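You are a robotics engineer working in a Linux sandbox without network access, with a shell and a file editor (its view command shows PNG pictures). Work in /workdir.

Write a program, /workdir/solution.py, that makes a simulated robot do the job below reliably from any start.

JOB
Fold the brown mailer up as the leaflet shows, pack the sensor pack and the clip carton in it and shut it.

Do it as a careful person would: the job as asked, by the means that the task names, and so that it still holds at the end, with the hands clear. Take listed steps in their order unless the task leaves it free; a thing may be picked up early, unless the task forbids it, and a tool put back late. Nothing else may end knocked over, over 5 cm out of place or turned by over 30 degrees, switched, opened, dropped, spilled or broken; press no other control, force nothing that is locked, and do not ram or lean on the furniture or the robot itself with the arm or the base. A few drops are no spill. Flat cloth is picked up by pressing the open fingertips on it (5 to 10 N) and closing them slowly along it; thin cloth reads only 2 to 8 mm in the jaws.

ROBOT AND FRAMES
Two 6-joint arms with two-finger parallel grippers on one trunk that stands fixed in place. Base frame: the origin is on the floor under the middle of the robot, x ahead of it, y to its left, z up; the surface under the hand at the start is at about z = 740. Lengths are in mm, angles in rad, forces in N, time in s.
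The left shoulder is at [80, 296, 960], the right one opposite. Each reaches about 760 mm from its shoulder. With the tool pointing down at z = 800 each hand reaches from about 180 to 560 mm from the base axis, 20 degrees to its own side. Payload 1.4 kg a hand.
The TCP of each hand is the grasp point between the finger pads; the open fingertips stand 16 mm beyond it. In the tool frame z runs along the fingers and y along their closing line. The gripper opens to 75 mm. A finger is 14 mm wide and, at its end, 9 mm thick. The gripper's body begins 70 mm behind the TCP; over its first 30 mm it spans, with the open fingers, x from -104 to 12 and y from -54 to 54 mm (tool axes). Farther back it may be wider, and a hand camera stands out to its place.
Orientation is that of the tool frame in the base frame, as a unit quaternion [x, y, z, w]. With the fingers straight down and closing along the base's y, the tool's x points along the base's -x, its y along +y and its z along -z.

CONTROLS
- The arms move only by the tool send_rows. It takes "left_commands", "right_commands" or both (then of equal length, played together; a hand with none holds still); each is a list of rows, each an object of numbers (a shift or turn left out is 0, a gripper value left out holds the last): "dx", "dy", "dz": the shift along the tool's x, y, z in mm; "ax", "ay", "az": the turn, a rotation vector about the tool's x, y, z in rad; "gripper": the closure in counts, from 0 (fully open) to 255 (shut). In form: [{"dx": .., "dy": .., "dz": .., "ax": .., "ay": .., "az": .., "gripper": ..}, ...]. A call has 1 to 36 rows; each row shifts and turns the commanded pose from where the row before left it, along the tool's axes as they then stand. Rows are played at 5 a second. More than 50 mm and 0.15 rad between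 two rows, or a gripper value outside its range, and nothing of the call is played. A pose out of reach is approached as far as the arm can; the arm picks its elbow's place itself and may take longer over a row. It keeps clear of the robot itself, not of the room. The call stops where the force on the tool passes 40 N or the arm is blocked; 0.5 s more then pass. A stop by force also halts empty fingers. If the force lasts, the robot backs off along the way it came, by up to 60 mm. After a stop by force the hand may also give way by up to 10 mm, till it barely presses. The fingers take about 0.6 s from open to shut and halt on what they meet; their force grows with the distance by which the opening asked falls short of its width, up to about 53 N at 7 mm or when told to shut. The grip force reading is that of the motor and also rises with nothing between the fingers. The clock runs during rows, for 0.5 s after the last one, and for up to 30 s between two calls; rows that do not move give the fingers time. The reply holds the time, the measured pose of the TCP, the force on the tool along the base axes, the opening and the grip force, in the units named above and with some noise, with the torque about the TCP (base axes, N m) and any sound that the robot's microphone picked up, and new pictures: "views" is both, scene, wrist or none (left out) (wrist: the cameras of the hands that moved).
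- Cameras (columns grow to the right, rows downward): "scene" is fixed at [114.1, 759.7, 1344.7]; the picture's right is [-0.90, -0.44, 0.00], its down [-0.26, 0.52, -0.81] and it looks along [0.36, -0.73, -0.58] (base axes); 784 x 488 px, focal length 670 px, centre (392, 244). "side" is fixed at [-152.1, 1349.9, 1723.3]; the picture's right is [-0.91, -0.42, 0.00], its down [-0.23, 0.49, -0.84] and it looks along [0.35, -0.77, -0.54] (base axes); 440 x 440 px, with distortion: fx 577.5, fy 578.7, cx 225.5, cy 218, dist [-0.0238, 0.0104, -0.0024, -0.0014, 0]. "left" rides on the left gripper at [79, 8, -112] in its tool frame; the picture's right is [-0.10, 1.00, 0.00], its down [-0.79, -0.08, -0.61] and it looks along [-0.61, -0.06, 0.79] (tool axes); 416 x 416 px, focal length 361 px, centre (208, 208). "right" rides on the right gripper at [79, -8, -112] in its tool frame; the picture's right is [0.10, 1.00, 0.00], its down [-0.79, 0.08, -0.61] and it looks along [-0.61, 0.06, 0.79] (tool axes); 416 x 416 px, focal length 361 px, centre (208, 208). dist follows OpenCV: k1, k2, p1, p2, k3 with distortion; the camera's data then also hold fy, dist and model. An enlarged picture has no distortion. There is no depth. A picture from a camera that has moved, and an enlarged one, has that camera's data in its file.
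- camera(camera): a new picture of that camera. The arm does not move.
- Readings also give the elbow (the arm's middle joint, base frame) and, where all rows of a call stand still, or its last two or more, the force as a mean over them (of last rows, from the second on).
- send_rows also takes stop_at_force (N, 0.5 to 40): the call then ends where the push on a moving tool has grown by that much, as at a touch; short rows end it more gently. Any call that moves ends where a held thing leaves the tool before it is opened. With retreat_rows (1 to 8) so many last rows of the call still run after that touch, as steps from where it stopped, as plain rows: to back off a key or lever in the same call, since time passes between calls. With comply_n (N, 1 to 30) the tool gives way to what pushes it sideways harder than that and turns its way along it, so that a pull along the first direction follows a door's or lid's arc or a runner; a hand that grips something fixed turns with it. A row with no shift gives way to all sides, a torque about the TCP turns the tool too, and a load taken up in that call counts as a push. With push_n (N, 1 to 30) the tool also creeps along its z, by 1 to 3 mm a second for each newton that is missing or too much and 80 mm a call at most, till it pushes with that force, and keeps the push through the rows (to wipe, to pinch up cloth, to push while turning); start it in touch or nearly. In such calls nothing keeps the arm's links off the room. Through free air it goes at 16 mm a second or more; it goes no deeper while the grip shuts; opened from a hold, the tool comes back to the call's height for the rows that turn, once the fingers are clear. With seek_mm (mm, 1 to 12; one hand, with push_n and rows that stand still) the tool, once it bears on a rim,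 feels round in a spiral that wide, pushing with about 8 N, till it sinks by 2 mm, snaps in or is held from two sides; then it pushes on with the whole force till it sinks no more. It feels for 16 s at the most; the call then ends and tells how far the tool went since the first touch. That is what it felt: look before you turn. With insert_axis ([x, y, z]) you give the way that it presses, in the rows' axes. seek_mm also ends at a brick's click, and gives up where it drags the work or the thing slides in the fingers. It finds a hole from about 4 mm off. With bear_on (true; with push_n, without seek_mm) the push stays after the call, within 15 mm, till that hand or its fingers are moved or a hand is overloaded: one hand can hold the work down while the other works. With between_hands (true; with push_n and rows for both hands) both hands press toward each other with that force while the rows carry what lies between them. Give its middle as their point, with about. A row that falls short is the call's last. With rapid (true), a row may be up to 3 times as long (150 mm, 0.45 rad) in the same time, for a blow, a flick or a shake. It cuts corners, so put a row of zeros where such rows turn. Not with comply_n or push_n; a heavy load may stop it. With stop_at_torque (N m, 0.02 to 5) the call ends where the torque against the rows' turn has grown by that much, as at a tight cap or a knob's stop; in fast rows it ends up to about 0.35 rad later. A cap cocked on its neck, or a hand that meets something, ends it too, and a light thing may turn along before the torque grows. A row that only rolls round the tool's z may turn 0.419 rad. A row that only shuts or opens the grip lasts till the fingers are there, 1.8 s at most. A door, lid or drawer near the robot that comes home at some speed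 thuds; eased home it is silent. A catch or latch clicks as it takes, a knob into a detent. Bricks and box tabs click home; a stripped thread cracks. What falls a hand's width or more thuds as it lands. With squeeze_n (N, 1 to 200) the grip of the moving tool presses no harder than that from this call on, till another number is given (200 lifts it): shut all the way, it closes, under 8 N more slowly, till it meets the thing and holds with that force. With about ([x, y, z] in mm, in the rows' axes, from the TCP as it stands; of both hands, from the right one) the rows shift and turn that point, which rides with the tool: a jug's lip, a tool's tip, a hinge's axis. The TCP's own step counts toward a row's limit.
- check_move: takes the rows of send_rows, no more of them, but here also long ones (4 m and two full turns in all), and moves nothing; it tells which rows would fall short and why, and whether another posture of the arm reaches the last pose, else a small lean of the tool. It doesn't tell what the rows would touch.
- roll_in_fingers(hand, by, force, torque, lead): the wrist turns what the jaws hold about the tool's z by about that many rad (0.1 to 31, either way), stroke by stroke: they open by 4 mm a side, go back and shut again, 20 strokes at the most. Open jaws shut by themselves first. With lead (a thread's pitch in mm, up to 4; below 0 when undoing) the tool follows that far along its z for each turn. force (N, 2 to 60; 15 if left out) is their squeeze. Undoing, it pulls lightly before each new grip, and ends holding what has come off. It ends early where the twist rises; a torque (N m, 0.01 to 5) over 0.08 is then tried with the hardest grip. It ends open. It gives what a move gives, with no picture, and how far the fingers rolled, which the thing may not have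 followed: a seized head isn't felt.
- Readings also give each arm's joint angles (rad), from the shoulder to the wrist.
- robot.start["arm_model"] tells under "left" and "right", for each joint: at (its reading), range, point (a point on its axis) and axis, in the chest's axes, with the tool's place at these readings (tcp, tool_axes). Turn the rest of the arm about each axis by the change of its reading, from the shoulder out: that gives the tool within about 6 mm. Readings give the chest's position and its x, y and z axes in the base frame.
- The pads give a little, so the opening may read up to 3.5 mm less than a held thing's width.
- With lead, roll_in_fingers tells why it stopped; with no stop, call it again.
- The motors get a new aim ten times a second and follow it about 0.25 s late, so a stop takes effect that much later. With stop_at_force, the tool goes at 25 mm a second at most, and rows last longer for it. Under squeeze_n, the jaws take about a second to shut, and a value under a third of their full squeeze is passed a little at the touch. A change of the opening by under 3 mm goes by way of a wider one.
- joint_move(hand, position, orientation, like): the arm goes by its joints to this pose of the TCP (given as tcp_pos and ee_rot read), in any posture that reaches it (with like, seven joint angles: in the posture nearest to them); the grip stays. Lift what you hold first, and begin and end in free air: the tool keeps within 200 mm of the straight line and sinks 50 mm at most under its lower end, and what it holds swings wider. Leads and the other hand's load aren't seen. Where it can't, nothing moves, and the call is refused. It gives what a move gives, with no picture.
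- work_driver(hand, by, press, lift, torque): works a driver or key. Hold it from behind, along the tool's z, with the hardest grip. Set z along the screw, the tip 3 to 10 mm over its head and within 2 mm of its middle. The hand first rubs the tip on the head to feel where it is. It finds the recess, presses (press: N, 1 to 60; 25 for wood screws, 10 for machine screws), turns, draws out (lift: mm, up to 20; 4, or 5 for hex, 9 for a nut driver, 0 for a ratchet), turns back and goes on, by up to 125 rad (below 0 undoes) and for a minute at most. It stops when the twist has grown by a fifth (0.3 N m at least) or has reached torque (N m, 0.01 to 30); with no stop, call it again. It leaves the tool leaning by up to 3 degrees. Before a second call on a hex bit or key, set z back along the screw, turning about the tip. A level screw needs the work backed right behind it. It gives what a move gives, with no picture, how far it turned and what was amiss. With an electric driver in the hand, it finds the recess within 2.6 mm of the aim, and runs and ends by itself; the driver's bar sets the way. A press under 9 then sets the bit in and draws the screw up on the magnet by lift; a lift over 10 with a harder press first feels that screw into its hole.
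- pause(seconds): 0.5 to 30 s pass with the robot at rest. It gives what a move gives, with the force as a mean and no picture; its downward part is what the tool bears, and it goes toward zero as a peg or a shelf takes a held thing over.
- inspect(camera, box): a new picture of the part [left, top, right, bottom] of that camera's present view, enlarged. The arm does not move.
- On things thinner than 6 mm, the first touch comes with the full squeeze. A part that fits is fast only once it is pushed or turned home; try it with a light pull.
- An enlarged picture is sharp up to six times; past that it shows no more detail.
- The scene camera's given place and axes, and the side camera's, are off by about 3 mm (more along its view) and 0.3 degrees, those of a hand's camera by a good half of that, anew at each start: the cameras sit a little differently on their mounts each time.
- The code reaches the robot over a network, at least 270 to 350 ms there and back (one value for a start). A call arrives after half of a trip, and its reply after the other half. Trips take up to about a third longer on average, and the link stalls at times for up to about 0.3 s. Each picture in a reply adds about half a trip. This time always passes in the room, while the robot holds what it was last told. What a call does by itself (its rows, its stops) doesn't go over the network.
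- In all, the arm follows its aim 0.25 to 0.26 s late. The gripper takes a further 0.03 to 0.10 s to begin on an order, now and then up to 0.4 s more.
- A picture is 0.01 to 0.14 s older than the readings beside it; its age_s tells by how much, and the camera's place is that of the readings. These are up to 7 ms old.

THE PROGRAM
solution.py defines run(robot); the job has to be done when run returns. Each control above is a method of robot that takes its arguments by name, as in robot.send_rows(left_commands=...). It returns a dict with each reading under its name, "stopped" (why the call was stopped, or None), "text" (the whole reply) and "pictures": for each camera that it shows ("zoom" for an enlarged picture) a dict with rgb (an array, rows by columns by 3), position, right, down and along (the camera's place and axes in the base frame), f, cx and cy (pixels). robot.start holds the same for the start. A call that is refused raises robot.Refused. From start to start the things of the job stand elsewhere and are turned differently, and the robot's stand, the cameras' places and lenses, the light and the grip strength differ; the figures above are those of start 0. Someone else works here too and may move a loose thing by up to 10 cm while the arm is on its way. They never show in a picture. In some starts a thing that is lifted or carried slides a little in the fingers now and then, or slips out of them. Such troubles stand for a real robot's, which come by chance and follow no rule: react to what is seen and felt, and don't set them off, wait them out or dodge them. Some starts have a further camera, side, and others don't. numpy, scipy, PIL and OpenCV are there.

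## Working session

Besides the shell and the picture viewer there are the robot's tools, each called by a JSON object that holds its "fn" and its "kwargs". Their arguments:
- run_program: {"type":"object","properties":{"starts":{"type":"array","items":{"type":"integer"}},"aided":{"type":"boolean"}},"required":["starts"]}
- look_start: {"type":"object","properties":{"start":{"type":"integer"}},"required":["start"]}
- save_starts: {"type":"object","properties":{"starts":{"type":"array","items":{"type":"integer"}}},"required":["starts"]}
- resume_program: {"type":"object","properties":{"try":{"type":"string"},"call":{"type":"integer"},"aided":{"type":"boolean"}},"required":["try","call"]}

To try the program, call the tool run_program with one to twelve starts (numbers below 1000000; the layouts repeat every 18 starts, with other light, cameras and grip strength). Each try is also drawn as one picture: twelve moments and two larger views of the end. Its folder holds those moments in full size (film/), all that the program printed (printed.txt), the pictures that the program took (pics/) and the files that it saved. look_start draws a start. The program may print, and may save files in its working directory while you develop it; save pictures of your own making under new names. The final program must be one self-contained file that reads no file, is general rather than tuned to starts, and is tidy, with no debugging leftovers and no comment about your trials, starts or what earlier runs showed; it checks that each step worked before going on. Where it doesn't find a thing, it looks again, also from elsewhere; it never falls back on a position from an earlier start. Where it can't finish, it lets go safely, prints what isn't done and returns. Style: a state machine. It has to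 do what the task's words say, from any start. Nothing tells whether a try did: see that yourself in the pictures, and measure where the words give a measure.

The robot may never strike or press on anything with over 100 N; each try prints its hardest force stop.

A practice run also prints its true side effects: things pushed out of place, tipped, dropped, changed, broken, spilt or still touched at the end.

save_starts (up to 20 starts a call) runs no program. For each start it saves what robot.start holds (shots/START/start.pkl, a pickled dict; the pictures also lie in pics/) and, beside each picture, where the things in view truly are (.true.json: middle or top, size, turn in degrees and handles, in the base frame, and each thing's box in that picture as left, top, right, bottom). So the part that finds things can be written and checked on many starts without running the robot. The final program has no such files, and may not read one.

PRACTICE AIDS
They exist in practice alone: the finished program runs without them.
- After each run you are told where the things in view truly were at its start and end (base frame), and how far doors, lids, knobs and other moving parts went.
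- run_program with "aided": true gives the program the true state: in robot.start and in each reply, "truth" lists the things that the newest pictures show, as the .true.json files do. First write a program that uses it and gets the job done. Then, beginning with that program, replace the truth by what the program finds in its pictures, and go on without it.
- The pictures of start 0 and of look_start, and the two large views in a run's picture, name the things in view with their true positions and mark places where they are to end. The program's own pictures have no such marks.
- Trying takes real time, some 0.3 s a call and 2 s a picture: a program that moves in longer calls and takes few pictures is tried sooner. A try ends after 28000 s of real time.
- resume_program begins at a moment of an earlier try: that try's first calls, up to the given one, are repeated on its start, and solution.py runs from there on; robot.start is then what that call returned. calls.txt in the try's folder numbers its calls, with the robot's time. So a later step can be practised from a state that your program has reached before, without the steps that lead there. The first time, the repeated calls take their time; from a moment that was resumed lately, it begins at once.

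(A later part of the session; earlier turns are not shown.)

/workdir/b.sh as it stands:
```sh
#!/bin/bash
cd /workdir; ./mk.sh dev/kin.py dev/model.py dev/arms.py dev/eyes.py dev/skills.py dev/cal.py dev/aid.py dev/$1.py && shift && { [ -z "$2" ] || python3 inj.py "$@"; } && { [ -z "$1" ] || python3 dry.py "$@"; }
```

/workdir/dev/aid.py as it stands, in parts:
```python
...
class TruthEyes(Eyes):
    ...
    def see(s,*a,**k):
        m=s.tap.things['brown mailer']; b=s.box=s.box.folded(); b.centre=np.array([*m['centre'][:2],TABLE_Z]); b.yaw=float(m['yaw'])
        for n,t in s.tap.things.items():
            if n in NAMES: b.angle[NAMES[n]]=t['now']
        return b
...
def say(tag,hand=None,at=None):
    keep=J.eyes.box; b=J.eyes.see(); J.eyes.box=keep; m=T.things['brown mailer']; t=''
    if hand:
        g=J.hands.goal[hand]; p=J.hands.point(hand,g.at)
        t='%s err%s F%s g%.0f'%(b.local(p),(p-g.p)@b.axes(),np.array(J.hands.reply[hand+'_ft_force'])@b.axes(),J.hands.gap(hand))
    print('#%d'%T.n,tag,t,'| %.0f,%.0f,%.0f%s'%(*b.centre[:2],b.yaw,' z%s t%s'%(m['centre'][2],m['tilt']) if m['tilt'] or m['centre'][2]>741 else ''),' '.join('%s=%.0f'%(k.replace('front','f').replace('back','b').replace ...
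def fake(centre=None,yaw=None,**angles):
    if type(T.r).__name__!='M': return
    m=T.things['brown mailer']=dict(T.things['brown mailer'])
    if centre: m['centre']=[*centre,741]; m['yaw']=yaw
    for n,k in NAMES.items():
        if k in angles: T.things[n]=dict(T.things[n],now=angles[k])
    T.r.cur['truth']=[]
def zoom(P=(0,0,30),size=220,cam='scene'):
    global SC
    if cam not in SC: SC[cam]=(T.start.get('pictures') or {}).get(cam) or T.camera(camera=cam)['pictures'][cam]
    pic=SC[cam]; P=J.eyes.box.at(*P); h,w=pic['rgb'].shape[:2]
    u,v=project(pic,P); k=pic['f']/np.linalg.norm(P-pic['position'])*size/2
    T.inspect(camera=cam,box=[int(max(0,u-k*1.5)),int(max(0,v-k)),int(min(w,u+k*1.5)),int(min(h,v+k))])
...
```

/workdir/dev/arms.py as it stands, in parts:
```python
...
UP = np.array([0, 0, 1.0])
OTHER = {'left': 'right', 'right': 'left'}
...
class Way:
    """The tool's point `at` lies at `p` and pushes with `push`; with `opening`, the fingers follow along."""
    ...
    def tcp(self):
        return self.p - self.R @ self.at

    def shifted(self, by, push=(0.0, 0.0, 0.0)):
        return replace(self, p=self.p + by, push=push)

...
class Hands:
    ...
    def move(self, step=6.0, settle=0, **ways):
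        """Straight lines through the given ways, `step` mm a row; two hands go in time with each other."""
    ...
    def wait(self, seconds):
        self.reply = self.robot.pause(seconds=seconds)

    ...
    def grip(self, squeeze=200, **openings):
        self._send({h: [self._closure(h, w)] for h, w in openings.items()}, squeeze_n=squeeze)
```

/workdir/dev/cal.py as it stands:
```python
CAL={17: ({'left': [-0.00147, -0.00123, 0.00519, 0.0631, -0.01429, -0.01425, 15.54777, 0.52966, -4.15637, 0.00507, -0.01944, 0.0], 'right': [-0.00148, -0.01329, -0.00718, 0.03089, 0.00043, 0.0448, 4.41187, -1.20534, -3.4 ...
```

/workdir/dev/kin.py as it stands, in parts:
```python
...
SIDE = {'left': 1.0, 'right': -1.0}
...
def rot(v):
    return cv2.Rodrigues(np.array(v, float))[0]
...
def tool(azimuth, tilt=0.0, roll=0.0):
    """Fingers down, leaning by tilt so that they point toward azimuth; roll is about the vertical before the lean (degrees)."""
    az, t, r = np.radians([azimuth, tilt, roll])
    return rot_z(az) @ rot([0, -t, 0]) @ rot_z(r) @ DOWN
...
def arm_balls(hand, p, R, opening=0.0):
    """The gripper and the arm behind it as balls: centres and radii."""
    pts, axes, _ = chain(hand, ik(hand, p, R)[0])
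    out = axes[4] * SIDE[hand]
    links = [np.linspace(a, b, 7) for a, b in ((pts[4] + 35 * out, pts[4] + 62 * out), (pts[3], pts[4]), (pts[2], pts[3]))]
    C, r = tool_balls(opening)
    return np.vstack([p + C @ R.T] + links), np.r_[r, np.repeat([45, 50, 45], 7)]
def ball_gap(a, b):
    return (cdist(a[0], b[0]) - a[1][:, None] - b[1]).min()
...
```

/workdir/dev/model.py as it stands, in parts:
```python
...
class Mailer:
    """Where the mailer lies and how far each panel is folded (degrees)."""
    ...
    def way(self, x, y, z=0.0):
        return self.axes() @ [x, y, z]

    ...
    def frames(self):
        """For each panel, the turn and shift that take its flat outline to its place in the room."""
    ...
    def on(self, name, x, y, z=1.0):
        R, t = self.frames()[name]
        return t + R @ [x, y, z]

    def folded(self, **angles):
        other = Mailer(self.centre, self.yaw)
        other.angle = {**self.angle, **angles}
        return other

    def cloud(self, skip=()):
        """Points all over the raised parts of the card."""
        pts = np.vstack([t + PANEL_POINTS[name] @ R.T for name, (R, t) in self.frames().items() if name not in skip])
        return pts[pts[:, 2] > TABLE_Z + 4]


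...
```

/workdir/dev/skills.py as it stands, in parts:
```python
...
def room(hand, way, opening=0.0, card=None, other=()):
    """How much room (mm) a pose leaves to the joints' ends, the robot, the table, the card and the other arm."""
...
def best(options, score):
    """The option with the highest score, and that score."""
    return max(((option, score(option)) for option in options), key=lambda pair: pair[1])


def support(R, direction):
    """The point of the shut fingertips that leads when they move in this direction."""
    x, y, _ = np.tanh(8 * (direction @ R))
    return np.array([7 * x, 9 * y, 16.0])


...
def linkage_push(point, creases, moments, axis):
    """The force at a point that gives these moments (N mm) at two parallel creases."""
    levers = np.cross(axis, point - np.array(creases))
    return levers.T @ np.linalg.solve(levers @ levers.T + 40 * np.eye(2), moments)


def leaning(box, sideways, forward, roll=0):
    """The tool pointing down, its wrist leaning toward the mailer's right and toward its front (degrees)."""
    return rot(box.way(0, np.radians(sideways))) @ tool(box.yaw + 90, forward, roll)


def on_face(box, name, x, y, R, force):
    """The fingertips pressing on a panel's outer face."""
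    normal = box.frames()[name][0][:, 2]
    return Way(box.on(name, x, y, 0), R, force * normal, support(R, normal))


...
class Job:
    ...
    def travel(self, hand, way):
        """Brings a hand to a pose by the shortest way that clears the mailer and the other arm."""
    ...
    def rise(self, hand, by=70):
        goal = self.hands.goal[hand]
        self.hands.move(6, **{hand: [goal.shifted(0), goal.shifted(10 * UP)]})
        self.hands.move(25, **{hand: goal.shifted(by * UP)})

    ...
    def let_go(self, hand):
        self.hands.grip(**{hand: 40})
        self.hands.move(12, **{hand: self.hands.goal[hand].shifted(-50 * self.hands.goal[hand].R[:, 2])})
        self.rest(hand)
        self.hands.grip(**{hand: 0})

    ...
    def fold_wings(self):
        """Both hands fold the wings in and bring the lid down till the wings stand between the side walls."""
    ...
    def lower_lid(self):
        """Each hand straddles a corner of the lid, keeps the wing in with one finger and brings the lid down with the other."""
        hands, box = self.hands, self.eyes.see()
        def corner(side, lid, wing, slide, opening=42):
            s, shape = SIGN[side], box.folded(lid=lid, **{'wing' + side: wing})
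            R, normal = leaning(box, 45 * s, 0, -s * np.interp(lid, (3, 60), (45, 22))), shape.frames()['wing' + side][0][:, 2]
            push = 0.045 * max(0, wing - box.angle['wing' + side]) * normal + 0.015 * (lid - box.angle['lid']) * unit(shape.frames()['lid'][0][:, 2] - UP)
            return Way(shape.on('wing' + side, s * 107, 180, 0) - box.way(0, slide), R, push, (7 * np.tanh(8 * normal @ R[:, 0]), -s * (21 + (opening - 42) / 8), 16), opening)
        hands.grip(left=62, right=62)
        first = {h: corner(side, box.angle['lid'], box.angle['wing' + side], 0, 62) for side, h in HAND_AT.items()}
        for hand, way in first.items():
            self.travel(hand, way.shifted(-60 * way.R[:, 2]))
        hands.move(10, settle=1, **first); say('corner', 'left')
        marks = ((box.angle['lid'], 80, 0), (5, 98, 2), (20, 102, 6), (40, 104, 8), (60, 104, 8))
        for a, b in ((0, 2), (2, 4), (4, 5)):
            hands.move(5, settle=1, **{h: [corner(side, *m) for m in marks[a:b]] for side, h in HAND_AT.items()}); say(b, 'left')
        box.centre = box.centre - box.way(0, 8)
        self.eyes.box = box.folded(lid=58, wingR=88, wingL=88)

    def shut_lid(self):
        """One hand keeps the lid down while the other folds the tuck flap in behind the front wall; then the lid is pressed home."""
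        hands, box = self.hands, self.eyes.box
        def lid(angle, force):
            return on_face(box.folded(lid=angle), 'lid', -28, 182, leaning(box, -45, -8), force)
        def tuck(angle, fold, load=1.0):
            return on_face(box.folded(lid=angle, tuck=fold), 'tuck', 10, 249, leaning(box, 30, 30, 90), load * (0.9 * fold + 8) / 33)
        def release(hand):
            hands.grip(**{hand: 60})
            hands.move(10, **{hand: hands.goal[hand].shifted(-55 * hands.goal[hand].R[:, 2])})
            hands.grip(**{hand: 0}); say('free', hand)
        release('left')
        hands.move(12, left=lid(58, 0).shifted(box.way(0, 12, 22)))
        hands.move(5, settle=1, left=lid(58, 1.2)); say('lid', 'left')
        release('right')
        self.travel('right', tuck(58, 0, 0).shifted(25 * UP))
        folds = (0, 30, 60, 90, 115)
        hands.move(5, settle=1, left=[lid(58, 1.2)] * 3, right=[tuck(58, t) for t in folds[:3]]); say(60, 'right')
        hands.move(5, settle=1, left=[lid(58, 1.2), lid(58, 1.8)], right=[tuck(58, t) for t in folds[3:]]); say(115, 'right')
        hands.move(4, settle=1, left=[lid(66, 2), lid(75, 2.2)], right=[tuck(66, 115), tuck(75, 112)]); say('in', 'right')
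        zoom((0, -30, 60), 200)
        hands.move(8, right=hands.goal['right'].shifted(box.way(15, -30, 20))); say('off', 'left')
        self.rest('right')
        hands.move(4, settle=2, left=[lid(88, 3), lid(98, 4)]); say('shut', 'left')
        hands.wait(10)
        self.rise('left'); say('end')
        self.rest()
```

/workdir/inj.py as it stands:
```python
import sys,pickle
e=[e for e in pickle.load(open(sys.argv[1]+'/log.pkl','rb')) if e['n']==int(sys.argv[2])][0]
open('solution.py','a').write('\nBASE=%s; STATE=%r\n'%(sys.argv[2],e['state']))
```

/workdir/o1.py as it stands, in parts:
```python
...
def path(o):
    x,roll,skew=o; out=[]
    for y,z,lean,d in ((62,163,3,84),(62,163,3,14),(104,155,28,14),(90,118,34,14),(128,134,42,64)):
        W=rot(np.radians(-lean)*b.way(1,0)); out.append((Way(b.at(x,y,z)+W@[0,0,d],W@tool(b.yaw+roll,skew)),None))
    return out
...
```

```bash
cd /workdir && cat dev/aid.py dev/x13.py; sed -n 281,294p dev/skills.py; ./b.sh x13 runs/051_start17 275
```

```text
import pickle
BASE=0; STATE={}
np.set_printoptions(precision=1, suppress=True, linewidth=200)
NAMES={'front wall':'front','back wall':'back','lid':'lid','tuck flap':'tuck'}
for t,n in (('L','left'),('R','right')):
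    NAMES.update({n+' '+a:b+t for a,b in [('front ear','front_ear'),('back ear','back_ear'),('outer wall','outer'),('wall top','top'),('inner wall','inner'),('lid wing','wing')]})
class Tap:
    """Logs every call and keeps the newest truth."""
    def __init__(s,robot): s.r=robot; s.start=robot.start; s.n=BASE; s.things=dict(STATE.get('things',{})); s.log=[]; s.H=None; s.note(robot.start,'start')
    def note(s,rep,name):
        for t in rep.get('truth') or []: s.things[t['name'].replace('brown mailer ','')]=t
        s.log.append({k:v for k,v in rep.items() if k!='pictures'}|{'call':name,'n':s.n,'state':s.H and {'things':dict(s.things),'hands':{h:[np.array(x,float).tolist() for x in (*s.H.command[h],s.H.lag[h],s.H.goal[h].p,s.H.goal[h].R,s.H.goal[h].push,s.H.goal[h].at)] for h in SIDE}}})
        for l in rep.get('text','').split('\n'):
            if l.strip() and not l.startswith(('time_s','left_','right_','chest ','left joints','right joints')) and name not in ('start','camera','inspect'): print('  >>',l[:200])
    def __getattr__(s,name):
        if name=='Refused': return s.r.Refused
        def call(**k):
            rep=getattr(s.r,name)(**k); s.n+=1; s.note(rep,name); return rep
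        return call
class TruthEyes(Eyes):
    def __init__(s,tap,hands): super().__init__(tap,hands); s.tap=tap
    def see(s,*a,**k):
        m=s.tap.things['brown mailer']; b=s.box=s.box.folded(); b.centre=np.array([*m['centre'][:2],TABLE_Z]); b.yaw=float(m['yaw'])
        for n,t in s.tap.things.items():
            if n in NAMES: b.angle[NAMES[n]]=t['now']
        return b
    def item(s,name):
        t=s.tap.things[name]; return np.array([*t['centre'][:2],TABLE_Z]),t['yaw']
def say(tag,hand=None,at=None):
    keep=J.eyes.box; b=J.eyes.see(); J.eyes.box=keep; m=T.things['brown mailer']; t=''
    if hand:
        g=J.hands.goal[hand]; p=J.hands.point(hand,g.at)
        t='%s err%s F%s g%.0f'%(b.local(p),(p-g.p)@b.axes(),np.array(J.hands.reply[hand+'_ft_force'])@b.axes(),J.hands.gap(hand))
    print('#%d'%T.n,tag,t,'| %.0f,%.0f,%.0f%s'%(*b.centre[:2],b.yaw,' z%s t%s'%(m['centre'][2],m['tilt']) if m['tilt'] or m['centre'][2]>741 else ''),' '.join('%s=%.0f'%(k.replace('front','f').replace('back','b').replace('_ear','e').replace('outer','o').replace('inner','i').replace('top','t').replace('wing','w'),v) for k,v in b.angle.items() if abs(v)>1.5 and not (k[-1] in 'LR' and k[0]!='w' and abs(v-90)<2.6 and b.angle['inner'+k[-1]]>80)))
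def fake(centre=None,yaw=None,**angles):
    if type(T.r).__name__!='M': return
    m=T.things['brown mailer']=dict(T.things['brown mailer'])
    if centre: m['centre']=[*centre,741]; m['yaw']=yaw
    for n,k in NAMES.items():
        if k in angles: T.things[n]=dict(T.things[n],now=angles[k])
    T.r.cur['truth']=[]
def zoom(P=(0,0,30),size=220,cam='scene'):
    global SC
    if cam not in SC: SC[cam]=(T.start.get('pictures') or {}).get(cam) or T.camera(camera=cam)['pictures'][cam]
    pic=SC[cam]; P=J.eyes.box.at(*P); h,w=pic['rgb'].shape[:2]
    u,v=project(pic,P); k=pic['f']/np.linalg.norm(P-pic['position'])*size/2
    T.inspect(camera=cam,box=[int(max(0,u-k*1.5)),int(max(0,v-k)),int(min(w,u+k*1.5)),int(min(h,v+k))])
SC={}
def run(robot):
    global J,T
    T=Tap(robot); H=Hands(T)
    if 'pictures' not in T.start or 'scene' not in T.start['pictures']: T.start['pictures']={'scene':None}
    J=Job(H,TruthEyes(T,H)); J.eyes.see()
    if START in CAL:
        for h in SIDE: H.offset[h]=np.array(CAL[START][0][h]); H.resync(h)
        J.eyes.mounts={k:np.array(v) for k,v in CAL[START][1].items()}
    for h,v in STATE.get('hands',{}).items():
        v=[np.array(x) for x in v]; H.command[h]=tuple(v[:2]); H.lag[h]=v[2]; H.goal[h]=Way(*v[3:])
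    T.H=H
    try: exp()
    except Snag as e: say('SNAG %s'%e)
    finally:
        if type(robot).__name__!='M': pickle.dump(T.log,open('log.pkl','wb'))
START=17
def exp():
    say('start')
    J.fold_wings(); fake((410,0),-91,lid=3,wingR=58,wingL=58); J.lower_lid(); J.shut_lid(); zoom((0,0,40),220)
            return [grasp(m[0], m[1], m[2:]) for a, b in zip(marks, marks[1:]) for m in np.linspace(a, b, 4)[1:]]
        start, rest = grasp(box.angle['back'], box.angle['lid']), box.angle['back']
        fold = through((rest, 0, 0, 0), (rest - 8, -10, -30, -25), (rest + 12, -45, 20, -55), (115, -72, 100, -80), (140, -80, 150, -85), (158, -84, 260, -90))
        hold, score = self.holding_way('left', [box.at(x, -32, 2) for x in (-50, 0, 50)], fold[::2], np.vstack([box.cloud(), box.folded(back=158, lid=-84).cloud()]))
        print(score, hold.R[:, 2], min(room('right', w) for w in fold))
        self.touch_down('left', hold, 10)
        hands.grip(right=55)
        self.travel('right', start.shifted(-70 * start.R[:, 2]))
        hands.move(12, settle=1, right=start)
        hands.grip(30, right=0)
        say('tuck', 'right')
        for i in (0, 3, 6, 9, 12):
            hands.move(5, settle=1, right=fold[i:i + 3]); say(i, 'right')
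        hands.wait(8)
dry ok
```

{"fn": "resume_program", "kwargs": {"try": "runs/051_start17", "call": 275, "aided": true}}

```text
start 17: the program ran to its end; ended at 844 s after 37 calls; force stops 0; side effects: none; picture: runs/054_start17/film.png
truly, at the start (base frame, mm): brown mailer middle [387.0, 68.0, 741.0], turned -149.0 degrees; sensor pack middle [382.0, 270.0, 748.0], turned -12.0 degrees; brown mailer inside top [389.0, 65.0, 742.0], turned -149.0 degrees; clip carton middle [284.0, -147.0, 748.0], turned -23.0 degrees; brown mailer front wall middle [344.0, 138.0, 741.0], turned to 0.0 degrees (shut 90.0, open 0.0); brown mailer right inner wall middle [236.0, -24.0, 741.0], turned to 0.0 degrees (shut 90.0, open 0.0); brown mailer right wall top middle [262.0, -8.0, 741.0], turned to 0.0 degrees (shut 90.0, open 0.0); brown mailer right front ear middle [254.0, 82.0, 741.0], turned to -0.0 degrees (shut 90.0, open 0.0); brown mailer right back ear middle [338.0, -56.0, 741.0], turned to 0.0 degrees (shut 90.0, open 0.0); brown mailer right outer wall middle [289.0, 8.0, 741.0], turned to -0.0 degrees (shut 90.0, open 0.0); brown mailer left front ear middle [436.0, 193.0, 741.0], turned to -0.0 degrees (shut 90.0, open 0.0); brown mailer right lid wing middle [389.0, -125.0, 741.0], turned to 0.0 degrees (shut 90.0, open 0.0); brown mailer back wall middle [430.0, -2.0, 741.0], turned to -0.0 degrees (shut 90.0, open 0.0); brown mailer left outer wall middle [485.0, 128.0, 741.0], turned to -0.0 degrees (shut 90.0, open 0.0); brown mailer lid middle [472.0, -72.0, 741.0], turned to -0.0 degrees (shut 90.0, open 0.0); brown mailer left wall top middle [512.0, 144.0, 741.0], turned to 0.0 degrees (shut 90.0, open 0.0)
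truly, at the end (base frame, mm): brown mailer middle [405.0, -6.0, 741.0], turned -88.0 degrees; sensor pack middle [408.0, -5.0, 750.0], turned -87.0 degrees; brown mailer inside top [409.0, -6.0, 742.0], turned -88.0 degrees; clip carton middle [408.0, -5.0, 767.0], turned 92.0 degrees; brown mailer right wall top middle [409.0, -90.0, 799.0], turned to 88.7 degrees (shut 90.0, open 0.0); brown mailer right lid wing middle [408.0, -84.0, 802.0], turned to 88.3 degrees (shut 90.0, open 0.0); brown mailer right front ear middle [376.0, -91.0, 770.0], turned to 89.4 degrees (shut 90.0, open 0.0); brown mailer left wall top middle [401.0, 78.0, 799.0], turned to 91.6 degrees (shut 90.0, open 0.0); brown mailer left lid wing middle [402.0, 72.0, 802.0], turned to 87.9 degrees (shut 90.0, open 0.0); brown mailer right outer wall middle [409.0, -92.0, 770.0], turned to 89.5 degrees (shut 90.0, open 0.0); brown mailer left front ear middle [369.0, 76.0, 770.0], turned to 89.4 degrees (shut 90.0, open 0.0); brown mailer right inner wall middle [408.0, -87.0, 771.0], turned to 90.6 degrees (shut 90.0, open 0.0); brown mailer left outer wall middle [401.0, 80.0, 770.0], turned to 89.5 degrees (shut 90.0, open 0.0); brown mailer left inner wall middle [401.0, 75.0, 770.0], turned to 88.5 degrees (shut 90.0, open 0.0); brown mailer tuck flap middle [345.0, -9.0, 855.0], turned to -1.3 degrees (shut 90.0, open 0.0); brown mailer lid middle [416.0, -6.0, 821.0], turned to 69.1 degrees (shut 90.0, open 0.0)
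truly, parts that move: brown mailer front wall turns from 90 (shut) to 0 (open) degrees: 0 at the start, 0 to 85.7 on the way, 85.6 at the end; brown mailer right inner wall turns from 90 (shut) to 0 (open) degrees: 0 at the start, 0 to 90.7 on the way, 90.6 at the end; brown mailer right wall top turns from 90 (shut) to 0 (open) degrees: 0 at the start, 0 to 88.9 on the way, 88.7 at the end; brown mailer right front ear turns from 90 (shut) to 0 (open) degrees: -0 at the start, -0 to 89.4 on the way, 89.4 at the end; brown mailer right back ear turns from 90 (shut) to 0 (open) degrees: 0 at the start, 0 to 89.4 on the way, 89.4 at the end; brown mailer right outer wall turns from 90 (shut) to 0 (open) degrees: -0 at the start, -0 to 89.5 on the way, 89.5 at the end; brown mailer left front ear turns from 90 (shut) to 0 (open) degrees: -0 at the start, -0 to 89.4 on the way, 89.4 at the end; brown mailer right lid wing turns from 90 (shut) to 0 (open) degrees: 0 at the start, 0 to 120.2 on the way, 88.3 at the end
#275 start  | 423,0,-91 f=86 b=85 lid=-44
#281 wings [-69.6  -2.   96.4] err[ 1.  -0.4 -0.6] F[-2.2  0.1  0. ] g0 | 404,0,-90 f=86 b=85 lid=41 wR=110 wL=106
#283 off  | 403,0,-90 f=86 b=85 lid=-5 wR=60 wL=58
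#287 corner [-93.9  44.6 129.1] err[-0.1 -1.8 -1.4] F[0.5 0.2 0.8] g62 | 403,0,-90 f=86 b=85 lid=-5 wR=60 wL=58
#288 2 [-77.6  31.  127.4] err[-4.1  2.7  0.1] F[-3.5  2.4  0.8] g42 | 402,1,-90 f=86 b=85 lid=22 wR=86 wL=73
#289 4 [-76.3  -2.6  98.9] err[ 2.4 -0.3  0.5] F[-1.9  1.   0.4] g42 | 397,-7,-87 f=86 b=85 lid=36 wR=116 wL=93
#290 5 [-75.5 -13.3  73.9] err[ 3.7 -1.2 -0.6] F[-0.8 -0.5  0.3] g42 | 397,-7,-87 f=86 b=85 lid=57 wR=120 wL=94
#293 free [-116.3   -7.3  115.1] err[1.7 2.6 1.7] F[ 0.1  0.8 -1.4] g0 | 397,-7,-87 f=86 b=85 lid=57 wR=120 wL=88
#295 lid [-35.8  -1.2 101.3] err[-0.9 -3.8 -0.7] F[0.2 1.5 0.8] g0 | 397,-7,-87 f=86 b=85 lid=57 wR=120 wL=88
#298 free [102.  -22.3 116.4] err[-1.4 -0.7  3. ] F[-0.1  0.4 -0.7] g0 | 397,-6,-87 f=86 b=85 lid=57 wR=88 wL=88
#300 60 [  3.6 -60.7 102.6] err[ 2.7 -2.9 -7.2] F[0.4 0.1 0.7] g0 | 397,-6,-87 f=86 b=85 lid=75 tuck=2 wR=88 wL=88
#301 115 [  2.3 -29.3  99. ] err[-1.2 13.8  9.1] F[ 0.  -1.6  1.5] g0 | 405,-5,-88 f=86 b=85 lid=77 wR=88 wL=88
#302 in [ -3.8 -34.3  76.6] err[-6.  16.6 14.9] F[-0.5 -0.1  1.9] g0 | 406,-6,-88 f=86 b=85 lid=91 wR=88 wL=88
#305 off [-38.9 -22.1  76.9] err[-4.3 -5.9 -6.8] F[-0.  -0.8  0.7] g0 | 405,-6,-88 f=86 b=85 lid=88 tuck=2 wR=88 wL=88
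#307 shut [-36.4 -12.2  57.5] err[-1.7  8.6  1.5] F[-2.3  2.3  8.3] g0 | 405,-6,-88 f=86 b=86 lid=94 tuck=-5 wR=89 wL=88
#310 end  | 405,-6,-88 f=86 b=86 lid=69 wR=88 wL=88
```

View /workdir/runs/054_start17/film.png

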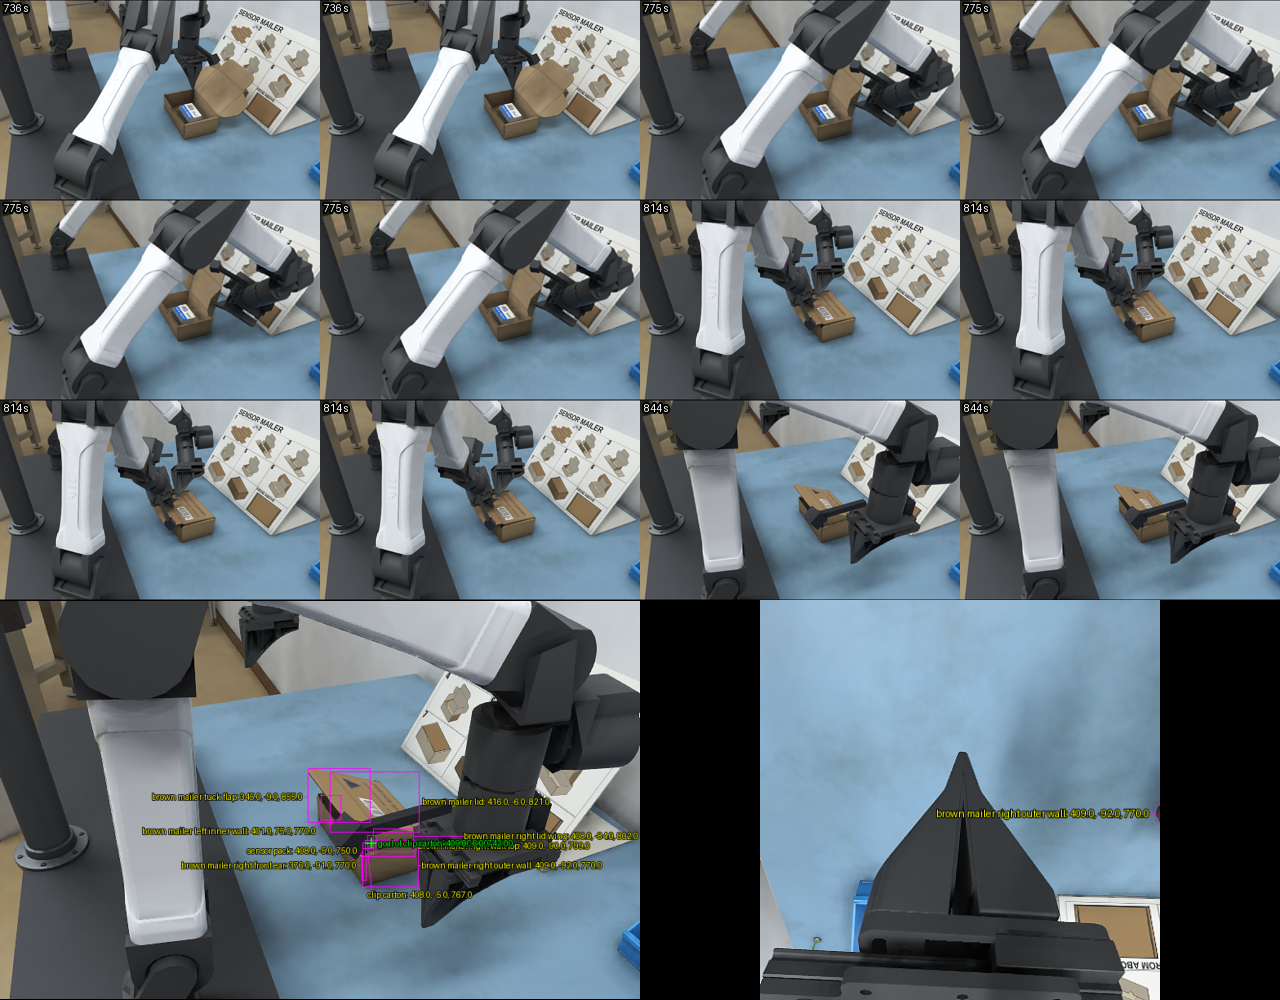

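```bash
cd /workdir && ls runs/054_start17/pics runs/054_start17/film; cat mont.py; cat st.py
```

```text
runs/054_start17/film:
00_736s.png
01_736s.png
02_775s.png
03_775s.png
04_775s.png
05_775s.png
06_814s.png
07_814s.png
08_814s.png
09_814s.png
10_844s.png
11_844s.png

runs/054_start17/pics:
365_scene.json
365_scene.png
366_zoom.json
366_zoom.png
374_zoom.json
374_zoom.png
import sys,cv2,numpy as np
# usage: mont.py cols height files...
cols=int(sys.argv[1]); H=int(sys.argv[2]); ims=[]
for f in sys.argv[3:]:
    im=cv2.imread(f); im=cv2.resize(im,(int(im.shape[1]*H/im.shape[0]),H),interpolation=cv2.INTER_AREA if H<im.shape[0] else cv2.INTER_CUBIC)
    cv2.putText(im,f.split('/')[-1][:-4],(3,12),0,.45,(0,255,255),1); ims.append(im)
rows=[np.hstack(ims[i:i+cols]) for i in range(0,len(ims),cols)]
W=max(r.shape[1] for r in rows)
cv2.imwrite('/workdir/v/a.png',np.vstack([np.pad(r,((0,0),(0,W-r.shape[1]),(0,0))) for r in rows]))
import pickle,sys,numpy as np
np.set_printoptions(precision=0,suppress=True)
for e in pickle.load(open(sys.argv[1]+'/log.pkl','rb')):
    if int(sys.argv[2])<=e['n']<=int(sys.argv[3]) and e['state'] and 'left_tcp_pos' in e:
        t=e['state']['things']; m=t['brown mailer']
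        print(e['n'],e.get('time_s'),m['centre'],m['yaw'],m['tilt'],' '.join('%s=%.0f'%(''.join(w[0] for w in k.split()),v['now']) for k,v in t.items() if abs(v.get('now',0))>3),*[(np.array(e[h+'_tcp_pos']).round().astype(int).tolist(),round(e[h+'_finger_gap'])) for h in('left','right')])
```

```bash
cd /workdir
python3 - <<'E'
s=open('dev/skills.py').read()
i=s.index('    def shut_lid(self):')
s=s[:i]+'''    def fold_tuck(self):
        """Pinches the tuck flap of the upright lid and turns it over."""
        hands, box = self.hands, self.eyes.see()
        def grasp(roll, lid, fold, load=1.0):
            shape = box.folded(lid=lid, tuck=fold)
            push = load * (-fold / 110 * shape.frames()['lid'][0][:, 2] + 1.5 * (fold > 20) * shape.frames()['lid'][0] @ (0, -1, 0))
            return Way(shape.on('tuck', 0, 232), tool(box.yaw + 90, box.angle['back'] - 90 + lid + fold, roll), push)
        rest = box.angle['lid']
        marks = [(np.interp(a, (0, 80), (rest, -30)), a) for a in np.linspace(0, 116, 10)]
        (hand, roll), score = best(product(SIDE, (90, -90)), lambda o: min(room(o[0], grasp(o[1], *m), 30) for m in marks))
        print(hand, roll, score)
        self.rest(OTHER[hand])
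        start = grasp(roll, rest, box.angle['tuck'], 0)
        hands.grip(**{hand: 50})
        self.travel(hand, start.shifted(-55 * start.R[:, 2]))
        hands.move(10, settle=1, **{hand: start})
        hands.grip(30, **{hand: 0}); say('pinched', hand)
        hands.move(8, settle=1, **{hand: [grasp(roll, *m) for m in marks[1:6]]}); say('half', hand)
        hands.move(8, settle=1, **{hand: [grasp(roll, *m) for m in marks[6:]]}); say('over', hand)
        hands.move(8, settle=1, **{hand: [grasp(roll, *m, 0) for m in ((-15, 85), (0, 62))]}); say('back', hand)
        self.eyes.box = box.folded(lid=-5, tuck=60)
        self.let_go(hand); say('tuck')

    def press_lid(self):
        """One hand after the other leaves its corner, and the first presses the lid down till its crease gives."""
        hands, box = self.hands, self.eyes.box
        def lid(angle, force):
            return on_face(box.folded(lid=angle), 'lid', -28, 182, leaning(box, -45, -8), force)
        def release(hand):
            hands.grip(**{hand: 60})
            hands.move(10, **{hand: hands.goal[hand].shifted(-55 * hands.goal[hand].R[:, 2])})
            hands.grip(**{hand: 0}); say('free', hand)
        release('left')
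        hands.move(12, left=lid(58, 0).shifted(box.way(0, 12, 22)))
        hands.move(5, settle=1, left=lid(58, 1.2)); say('lid', 'left')
        release('right')
        self.rest('right')
        hands.move(4, settle=2, left=[lid(72, 2), lid(86, 2.5)]); say('down', 'left')
        hands.wait(10)
        self.rise('left', 90); say('end')
        self.rest()

    def tuck_in(self):
        """One hand stands behind the box while the other pushes the tuck flap in behind the front wall; then the lid is pressed home."""
        hands, box = self.hands, self.eyes.see()
        R, rest = tool(box.yaw + 90, 28), box.angle['tuck']
        def tuck(lid, fold, closing=0.0):
            shape = box.folded(lid=lid, tuck=fold)
            point, normal = shape.on('tuck', 0, 247, 0), shape.frames()['tuck'][0][:, 2]
            push = linkage_push(point, [shape.on('lid', 0, y) for y in (111.4, 216.2)], (closing, 2 * (fold - rest)), box.way(1, 0))
            return Way(point, R, push, support(R, normal))
        stop = Way(box.on('back', 0, 95, 0) + box.way(0, 2), tool(box.yaw + 90, -5), at=(7, 0, 16))
        hands.grip(left=55)
        self.travel('left', stop.shifted(box.way(0, 15, 50)))
        hands.move(10, settle=1, left=[stop.shifted(box.way(0, 12, 0)), stop]); say('stop', 'left')
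        lid = box.angle['lid']
        start = tuck(lid, rest)
        self.travel('right', start.shifted(-35 * R[:, 2]))
        hands.move(8, settle=1, right=start); say('touch', 'right')
        hands.move(4, settle=1, left=stop.shifted(0, box.way(0, -2.5)), right=[tuck(lid, 72), tuck(58, 90, -30), tuck(58, 108)]); say('over', 'right')
        hands.move(4, settle=1, right=[tuck(66, 108, 60), tuck(73, 106, 80)]); say('in', 'right')
        zoom((0, -30, 60), 200)
        hands.move(6, left=stop.shifted(box.way(0, 10)), right=hands.goal['right'].shifted(box.way(0, -20, 10))); say('off', 'right')
        self.rise('left', 90)
        hands.grip(left=0)
        self.rest()
        box = self.eyes.see()
        def press(angle, force):
            return on_face(box.folded(lid=angle), 'lid', 0, 200, tool(box.yaw + 90, 10), force)
        self.travel('right', press(box.angle['lid'], 0).shifted(25 * UP))
        hands.move(4, settle=2, right=[press(box.angle['lid'], 0), press(88, 3), press(97, 5)]); say('shut', 'right')
        hands.wait(10)
        self.rise('right'); say('end')
        self.rest()
'''
s=s.replace("marks = ((box.angle['lid'], 80, 0), (5, 98, 2), (20, 102, 6), (40, 104, 8), (60, 104, 8))","marks = ((box.angle['lid'], 80, 0), (5, 100, 2), (20, 107, 6), (40, 110, 8), (60, 108, 8))")
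open('dev/skills.py','w').write(s)
E
cat > dev/x13.py <<'E'
START=17
def exp():
    say('start')
    J.fold_wings(); fake((403,0),-91,lid=-5,wingR=58,wingL=58); J.fold_tuck(); fake(tuck=60); J.lower_lid(); J.press_lid(); fake(lid=63,wingR=88,wingL=88); J.tuck_in(); zoom((0,0,40),220)
E
./b.sh x13 runs/051_start17 275
```

```text
right -90 -191.71754185025378
tight right -261 -264 [491.7  -1.5 971.7]
!!path 11 right -0.39 [444.1 -22.9 959.2] [ 29.2  62.9  13.8 110.5  84.7 117. ]
!!path 12 right -0.37 [448.  -19.6 951.7] [ 29.4  63.8  13.8 109.3  84.9 117.3]
!!path 13 right -0.3 [458.5  -8.7 920.1] [ 29.9  67.6  13.8 105.3  84.7 117.7]
!!path 14 right -0.25 [470.9  -3.3 931.7] [ 30.4  66.   13.8 102.3  86.9 118.6]
!!path 15 right -0.03 [487.1   1.4 904.1] [ 38.3  28.1  97.1  24.  112.4 119.5]
!!path 16 right -0.02 [442.4   7.9 931.3] [ 47.3  16.5 122.3  -6.7 128.1 119.4]
!!path 17 right -0.02 [442.4   7.9 931.3] [ 47.3  16.5 122.3  -6.7 128.1 119.4]
!!path 18 right -0.11 [398.3   5.  952.8] [ 52.8   8.2 125.4   2.7 132.2 124.5]
tight right -102 -137 [ 300. -340.  930.]
!!path 19 right 0.02 [408.  -12.3 943.1] [ 49.3   8.4 124.1   5.9 129.7 116.8]
tight left -236 -239 [478.2  -1.3 832.2]
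!!path 43 left 0.0 [450.2  10.9 841.4] [32.8 74.4 18.  87.5 87.3 32.4]
!!path 44 left 0.0 [450.1   8.6 828.9] [33.  75.6 18.5 86.2 87.2 32.6]
tight right -2 -5 [328.8   1.3 871.7]
!!gap 45 -5 [450.6  -1.5 797.5] [321.3   7.6 889.6]
!!gap 46 -30 [450.6  -1.5 797.5] [336.9   4.9 854. ]
!!path 47 left 0.01 [431.8   0.  797.3] [34.4 79.2 19.6 85.5 85.5 33.4]
!!gap 47 -43 [431.8   0.  797.3] [370.7   8.8 850.8]
!!gap 48 -43 [431.8   0.  797.3] [358.9   6.5 821.6]
!!path 50 left 0.01 [455.3   5.4 793.7] [33.  79.1 19.6 81.7 87.2 32.6]
!!gap 50 -42 [455.3   5.4 793.7] [324.1   5.9 833.2]
!!path 51 left 0.01 [454.6   6.  810.2] [33.  77.4 19.1 83.4 87.2 32.5]
!!gap 51 -21 [454.6   6.  810.2] [324.1   5.9 833.2]
!!path 52 left -0.09 [439.6  15.7 875. ] [33.  71.5 16.2 92.9 87.3 32.6]
!!gap 52 -26 [439.6  15.7 875. ] [324.1   5.9 833.2]
!!path 53 left -0.09 [439.6  15.7 875. ] [33.  71.5 16.2 92.9 87.3 32.6]
!!gap 53 -7 [439.6  15.7 875. ] [324.1   5.9 833.2]
tight left -133 -253 [300. 340. 930.]
!!gap 54 -18 [302.  344.3 948.2] [324.1   5.9 833.2]
tight right -3 -6 [ 300. -340.  930.]
tight right -275 -278 [548.7  -2.2
```

```bash
cd /workdir && cat off.py | head -30; cat > /tmp/s1.py <<'E'
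import sys; sys.path.insert(0,'/workdir')
from off import *
for cx in (403,380):
  box=Mailer((cx,0),-90).folded(back=85,front=86,lid=-5,wingR=58,wingL=58,outerR=90,outerL=90,topR=90,topL=90,innerR=90,innerL=90,front_earR=90,front_earL=90,back_earR=90,back_earL=90)
  res=[]
  for hand,roll,skew,x,end in product(('right',),(90,-90),(0,15,30,45,60,75),(0,30,55),(-30,-15,0)):
    def grasp(lid,fold):
        shape=box.folded(lid=lid,tuck=fold)
        R=rot(np.radians(85-90+lid+fold)*box.way(1,0))@rot(box.way(0,np.radians(skew)))@tool(box.yaw+90,0,roll)
        return Way(shape.on('tuck',x,232),R),shape
    marks=[(np.interp(a,(0,80),(-5,end)),a) for a in np.linspace(0,116,6)]
    r=[room(hand,grasp(*m)[0],30,grasp(*m)[1].cloud(('tuck','lid'))) for m in marks]
    w=grasp(*marks[0])[0]; r.append(room(hand,w.shifted(-50*w.R[:,2]),40))
    res.append((min(r),hand,roll,skew,x,end,np.round(r)))
  for r in sorted(res,key=lambda r:-r[0])[:6]: print(cx,r)
E
python3 /tmp/s1.py
```

```text
import sys,numpy as np
G={'__name__':'dataclasses'}
exec(''.join(open('dev/%s.py'%n).read()+'\n' for n in ('kin','model','arms','eyes','skills')),G); globals().update({k:v for k,v in G.items() if k[0]!='_'})
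np.set_printoptions(precision=1,suppress=True,linewidth=200)
def pair(hand,options,path,box,points,holdcard,top=12,opening=0,upto=None,show=4):
    """path(option)->[(way,cloud)]"""
    res=[]
    for o in options:
        sc=60
        for w,c in path(o):
            sc=min(sc,room(hand,w,opening,c))
            if sc<0: break
        res.append((round(sc),o))
    res.sort(key=lambda r:-r[0])
    if points is None: 
        for r in res[:show]: print(r)
        return res
    X=OTHER[hand]; holds=[]
    for p in points:
        for az in range(-150,151,15):
            for tilt in (0,15,30,45):
                for roll in (-90,-45,0,45,90,135,-135):
                    R=tool(az,tilt,roll); w=Way(box.at(*p,2),R,at=sole(R)); s=room(X,w,0,holdcard)
                    if s>12: holds.append((s,(p,az,tilt,roll),arm_balls(X,w.tcp(),w.R)))
    out=[]
    for sc,o in res[:top]:
        B=[arm_balls(hand,w.tcp(),w.R,opening) for w,c in path(o)[:upto]]
        B=(np.vstack([b[0] for b in B]),np.concatenate([b[1] for b in B]))
        h=max(((min(s,ball_gap(B,bb)-5),round(s),k) for s,k,bb in holds),default=(-99,0,0))
        out.append((round(min(sc,h[0])),sc,o,round(h[0]),h[2]))
403 (np.float64(11.932432762782327), 'right', 90, 45, 0, -30, array([ 60., 107.,  81.,  56.,  37.,  12.,  30.]))
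403 (np.float64(9.683991449995226), 'right', 90, 45, 30, -30, array([77., 85., 78., 59., 40., 10., 30.]))
403 (np.float64(-3.2271457012386975), 'right', 90, 60, 0, -30, array([84., 66., 47., 29., 16., -3., 87.]))
403 (np.float64(-9.871118649561364), 'right', 90, 45, 55, -30, array([ 51.,  49.,  46.,  33.,  15., -10.,  21.]))
403 (np.float64(-12.080046222261984), 'right', 90, 60, 30, -30, array([ 73.,  71.,  51.,  24.,   5., -12.,  83.]))
403 (np.float64(-15.20513902339108), 'right', -90, 60, 55, -30, array([ 23.,   9.,  -4., -10., -15., -10.,  67.]))
380 (np.float64(11.932432762782327), 'right', 90, 45, 0, -30, array([112., 107.,  81.,  56.,  37.,  12.,  72.]))
380 (np.float64(9.683991449995226), 'right', 90, 45, 30, -30, array([87., 85., 78., 59., 40., 10., 62.]))
380 (np.float64(-3.2271457012386975), 'right', 90, 60, 0, -30, array([ 84.,  66.,  47.,  29.,  16.,  -3., 111.]))
380 (np.float64(-9.871118649561364), 'right', 90, 45, 55, -30, array([ 51.,  49.,  46.,  33.,  15., -10.,  50.]))
380 (np.float64(-12.080046222261984), 'right', 90, 60, 30, -30, array([ 73.,  71.,  51.,  24.,   5., -12., 107.]))
380 (np.float64(-15.20513902339108), 'right', -90, 60, 55, -30, array([ 23.,   9.,  -4., -10., -15., -10.,  90.]))
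```

```bash
cd /workdir && cat > /tmp/s1.py <<'E'
import sys; sys.path.insert(0,'/workdir')
from off import *
FORM=dict(back=85,front=86,outerR=90,outerL=90,topR=90,topL=90,innerR=90,innerL=90,front_earR=90,front_earL=90,back_earR=90,back_earL=90)
for cx in (410,):
  box=Mailer((cx,0),-90).folded(lid=-5,wingR=58,wingL=58,**FORM)
  res=[]
  for hand,roll,skew,x,end in product(('right',),(90,),(35,40,45,50),(-20,0,20),(-45,-38,-30)):
    def grasp(lid,fold):
        shape=box.folded(lid=lid,tuck=fold)
        R=rot(np.radians(85-90+lid+fold)*box.way(1,0))@rot(box.way(0,np.radians(skew)))@tool(box.yaw+90,0,roll)
        return Way(shape.on('tuck',x,234),R),shape
    marks=[(np.interp(a,(0,80),(-5,end)),a) for a in np.linspace(0,114,6)]
    r=[room(hand,grasp(*m)[0],30,grasp(*m)[1].cloud(('tuck','lid'))) for m in marks]
    w=grasp(*marks[0])[0]; r.append(room(hand,w.shifted(-40*w.R[:,2]),40))
    res.append((round(min(r)),hand,roll,skew,x,end,np.round(r)))
  for r in sorted(res,key=lambda r:-r[0])[:6]: print(cx,r)
for cx in (385,405):
  box=Mailer((cx,0),-90).folded(lid=62,wingR=88,wingL=88,tuck=60,**FORM)
  res=[]
  stops=[]
  for az,tilt,roll in product(range(-180,180,15),(0,15,30,45),range(-180,180,15)):
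    R=tool(az,tilt,roll)
    if abs(R[:,1]@box.way(0,1))>0.03 or abs(R[2,1])>0.45: continue
    w=Way(box.on('back',0,88,0),R,at=(7*np.sign(R[:,0]@box.way(0,-1)),0,16)); s=room('left',w,55,box.cloud())
    if s>0: stops.append((s,(az,tilt,roll),arm_balls('left',w.tcp(),w.R,55)))
  print(len(stops),sorted([(round(s[0]),s[1]) for s in stops])[-5:])
  for side,fw,roll in product((0,15,30),(20,30,40),(0,90,-90)):
    ws=[on_face(box.folded(lid=l,tuck=t),'tuck',0,247,leaning(box,side,fw,roll),0) for l,t in ((62,60),(58,108),(73,106))]
    s=min(room('right',w) for w in ws); B=[arm_balls('right',w.tcp(),w.R) for w in ws]
    h=max(((min(a,min(ball_gap(b,bb) for b in B)-5),k) for a,k,bb in stops),default=(-99,0))
    res.append((round(min(s,h[0])),round(s),side,fw,roll,h[1]))
  for r in sorted(res,key=lambda r:-r[0])[:6]: print(cx,r)
E
python3 /tmp/s1.py
```

```text
410 (26, 'right', 90, 45, 20, -45, array([ 53., 101.,  91.,  77.,  59.,  27.,  26.]))
410 (26, 'right', 90, 45, 20, -38, array([ 53., 101.,  91.,  77.,  59.,  27.,  26.]))
410 (26, 'right', 90, 45, 20, -30, array([ 53., 101.,  91.,  77.,  59.,  27.,  26.]))
410 (16, 'right', 90, 45, 0, -45, array([ 42., 104.,  85.,  60.,  41.,  16.,  18.]))
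410 (16, 'right', 90, 45, 0, -38, array([ 42., 110.,  85.,  60.,  41.,  16.,  18.]))
410 (16, 'right', 90, 45, 0, -30, array([ 42., 110.,  85.,  60.,  41.,  16.,  18.]))
2 [(1, (-105, 15, 105)), (3, (-120, 15, 120))]
385 (3, 79, 15, 30, 90, (-120, 15, 120))
385 (3, 49, 15, 40, 90, (-120, 15, 120))
385 (3, 34, 30, 20, 0, (-120, 15, 120))
385 (3, 90, 30, 20, 90, (-120, 15, 120))
385 (3, 13, 30, 30, 0, (-120, 15, 120))
385 (3, 76, 30, 30, 90, (-120, 15, 120))
1 [(1, (-105, 15, 105))]
405 (1, 34, 15, 30, 0, (-105, 15, 105))
405 (1, 92, 15, 30, 90, (-105, 15, 105))
405 (1, 22, 15, 40, 0, (-105, 15, 105))
405 (1, 61, 15, 40, 90, (-105, 15, 105))
405 (1, 52, 30, 20, 0, (-105, 15, 105))
405 (1, 108, 30, 20, 90, (-105, 15, 105))
```

```bash
cd /workdir && cat > /tmp/s1.py <<'E'
import sys; sys.path.insert(0,'/workdir')
from off import *
FORM=dict(back=85,front=86,outerR=90,outerL=90,topR=90,topL=90,innerR=90,innerL=90,front_earR=90,front_earL=90,back_earR=90,back_earL=90)
for cx in (385,410):
  box=Mailer((cx,0),-90).folded(lid=62,wingR=88,wingL=88,tuck=60,**FORM)
  res=[]
  stops=[]
  for side,fw,roll in product((-45,-30,-15),(-15,-8,0),(0,90,-90,180)):
    R=leaning(box,side,fw,roll)
    w=on_face(box,'back',0,100,R,0); s=room('left',w,0,box.cloud())
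    if s>0: stops.append((s,(side,fw,roll),arm_balls('left',w.tcp(),w.R)))
  print(len(stops),sorted([(round(s[0]),s[1]) for s in stops])[-8:])
  for side,fw,roll in product((0,15,30),(20,30,40),(0,90,-90)):
    ws=[on_face(box.folded(lid=l,tuck=t),'tuck',0,247,leaning(box,side,fw,roll),0) for l,t in ((62,60),(58,108),(73,106))]
    s=min(room('right',w) for w in ws); B=[arm_balls('right',w.tcp(),w.R) for w in ws]
    h=max(((min(a,min(ball_gap(b,bb) for b in B)-5),k) for a,k,bb in stops),default=(-99,0))
    res.append((round(min(s,h[0])),round(s),side,fw,roll,h[1],round(min(ball_gap(b,bb) for b in B for a,k,bb in stops if k==h[1]))))
  for r in sorted(res,key=lambda r:-r[0]-r[-1]/10)[:10]: print(cx,r)
E
python3 /tmp/s1.py
```

```text
18 [(5, (-15, -8, -90)), (5, (-15, -8, 0)), (7, (-45, -15, 90)), (7, (-15, -15, 90)), (8, (-45, -15, -90)), (8, (-30, -15, -90)), (8, (-30, -15, 0)), (8, (-30, -15, 90))]
385 (8, 47, 30, 40, 90, (-45, -15, -90), 98)
385 (8, 76, 30, 30, 90, (-45, -15, -90), 90)
385 (8, 90, 30, 20, 90, (-45, -15, -90), 78)
385 (8, 49, 15, 40, 90, (-45, -15, -90), 64)
385 (8, 13, 30, 30, 0, (-45, -15, -90), 55)
385 (8, 79, 15, 30, 90, (-45, -15, -90), 51)
385 (8, 43, 0, 40, 90, (-45, -15, -90), 46)
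385 (8, 14, 15, 30, 0, (-45, -15, -90), 46)
385 (8, 34, 30, 20, 0, (-45, -15, -90), 38)
385 (8, 93, 15, 20, 90, (-45, -15, -90), 36)
16 [(4, (-15, -8, 90)), (4, (-15, 0, -90)), (4, (-15, 0, 0)), (6, (-45, -15, 90)), (7, (-15, -15, 90)), (8, (-45, -15, -90)), (8, (-30, -15, -90)), (8, (-30, -15, 90))]
410 (8, 63, 30, 40, 90, (-45, -15, -90), 92)
410 (8, 93, 30, 30, 90, (-45, -15, -90), 84)
410 (8, 113, 30, 20, 90, (-45, -15, -90), 75)
410 (8, 27, 30, 40, 0, (-45, -15, -90), 71)
410 (8, 27, 15, 40, 0, (-45, -15, -90), 65)
410 (8, 38, 30, 30, 0, (-45, -15, -90), 55)
410 (8, 64, 15, 40, 90, (-45, -15, -90), 53)
410 (8, 38, 15, 30, 0, (-45, -15, -90), 46)
410 (8, 27, 0, 40, 0, (-45, -15, -90), 42)
410 (8, 95, 15, 30, 90, (-45, -15, -90), 42)
```

```bash
cd /workdir && python3 - <<'E'
s=open('dev/skills.py').read()
a=s.index('    def fold_tuck(self):'); b=s.index('    def press_lid(self):')
s=s[:a]+'''    def fold_tuck(self):
        """Pinches the tuck flap of the upright lid and turns it over."""
        hands, box = self.hands, self.eyes.see()
        def grasp(lid, fold, load=1.0):
            shape = box.folded(lid=lid, tuck=fold)
            push = load * shape.frames()['lid'][0] @ (0, -1.5 * (fold > 20), -fold / 110)
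            turn = rot(np.radians(box.angle['back'] - 90 + lid + fold) * box.way(1, 0))
            return Way(shape.on('tuck', 20, 233), turn @ leaning(box, 45, 0, 90), push)
        rest = box.angle['lid']
        marks = [(np.interp(a, (0, 80), (rest, -30)), a) for a in np.linspace(0, 116, 10)]
        self.rest('left')
        start = grasp(rest, box.angle['tuck'], 0)
        hands.grip(right=50)
        self.travel('right', start.shifted(box.way(45, 0, 28)))
        hands.move(10, settle=1, right=start)
        hands.grip(30, right=0); say('pinched', 'right')
        hands.move(8, settle=1, right=[grasp(*m) for m in marks[1:6]]); say('half', 'right')
        hands.move(8, settle=1, right=[grasp(*m) for m in marks[6:]]); say('over', 'right')
        hands.move(8, settle=1, right=[grasp(*m, 0) for m in ((-15, 85), (0, 62))]); say('back', 'right')
        self.eyes.box = box.folded(lid=-5, tuck=60)
        self.let_go('right'); say('tuck')

'''+s[b:]
s=s.replace("R, rest = tool(box.yaw + 90, 28), box.angle['tuck']","R, rest = leaning(box, 15, 28, 90), box.angle['tuck']")
s=s.replace("""stop = Way(box.on('back', 0, 95, 0) + box.way(0, 2), tool(box.yaw + 90, -5), at=(7, 0, 16))
        hands.grip(left=55)
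        self.travel('left', stop.shifted(box.way(0, 15, 50)))""","""stop = on_face(box, 'back', 0, 98, leaning(box, -38, -12, -90), 0).shifted(box.way(0, 1))
        self.travel('left', stop.shifted(box.way(-30, 15, 35)))""")
s=s.replace("""        self.rise('left', 90)
        hands.grip(left=0)
        self.rest()
        box = self.eyes.see()""","""        hands.move(15, left=stop.shifted(box.way(-40, 15, 45)))
        self.rest()
        box = self.eyes.see()""")
s=s.replace("0, 200, tool(box.yaw + 90, 10), force)","0, 200, leaning(box, 15, 15, 90), force)")
open('dev/skills.py','w').write(s)
E
./b.sh x13 runs/051_start17 275
```

```text
tight right -105 -108 [548.7  -2.2 881.5]
!!path 53 right -0.0 [557.3  -6.4 903.8] [ 33.   70.   13.8  73.3  86.  -55.9]
!!path 54 right 0.01 [556.8  -4.4 902.9] [ 33.2  66.5  21.2  69.1  85.9 -56. ]
```

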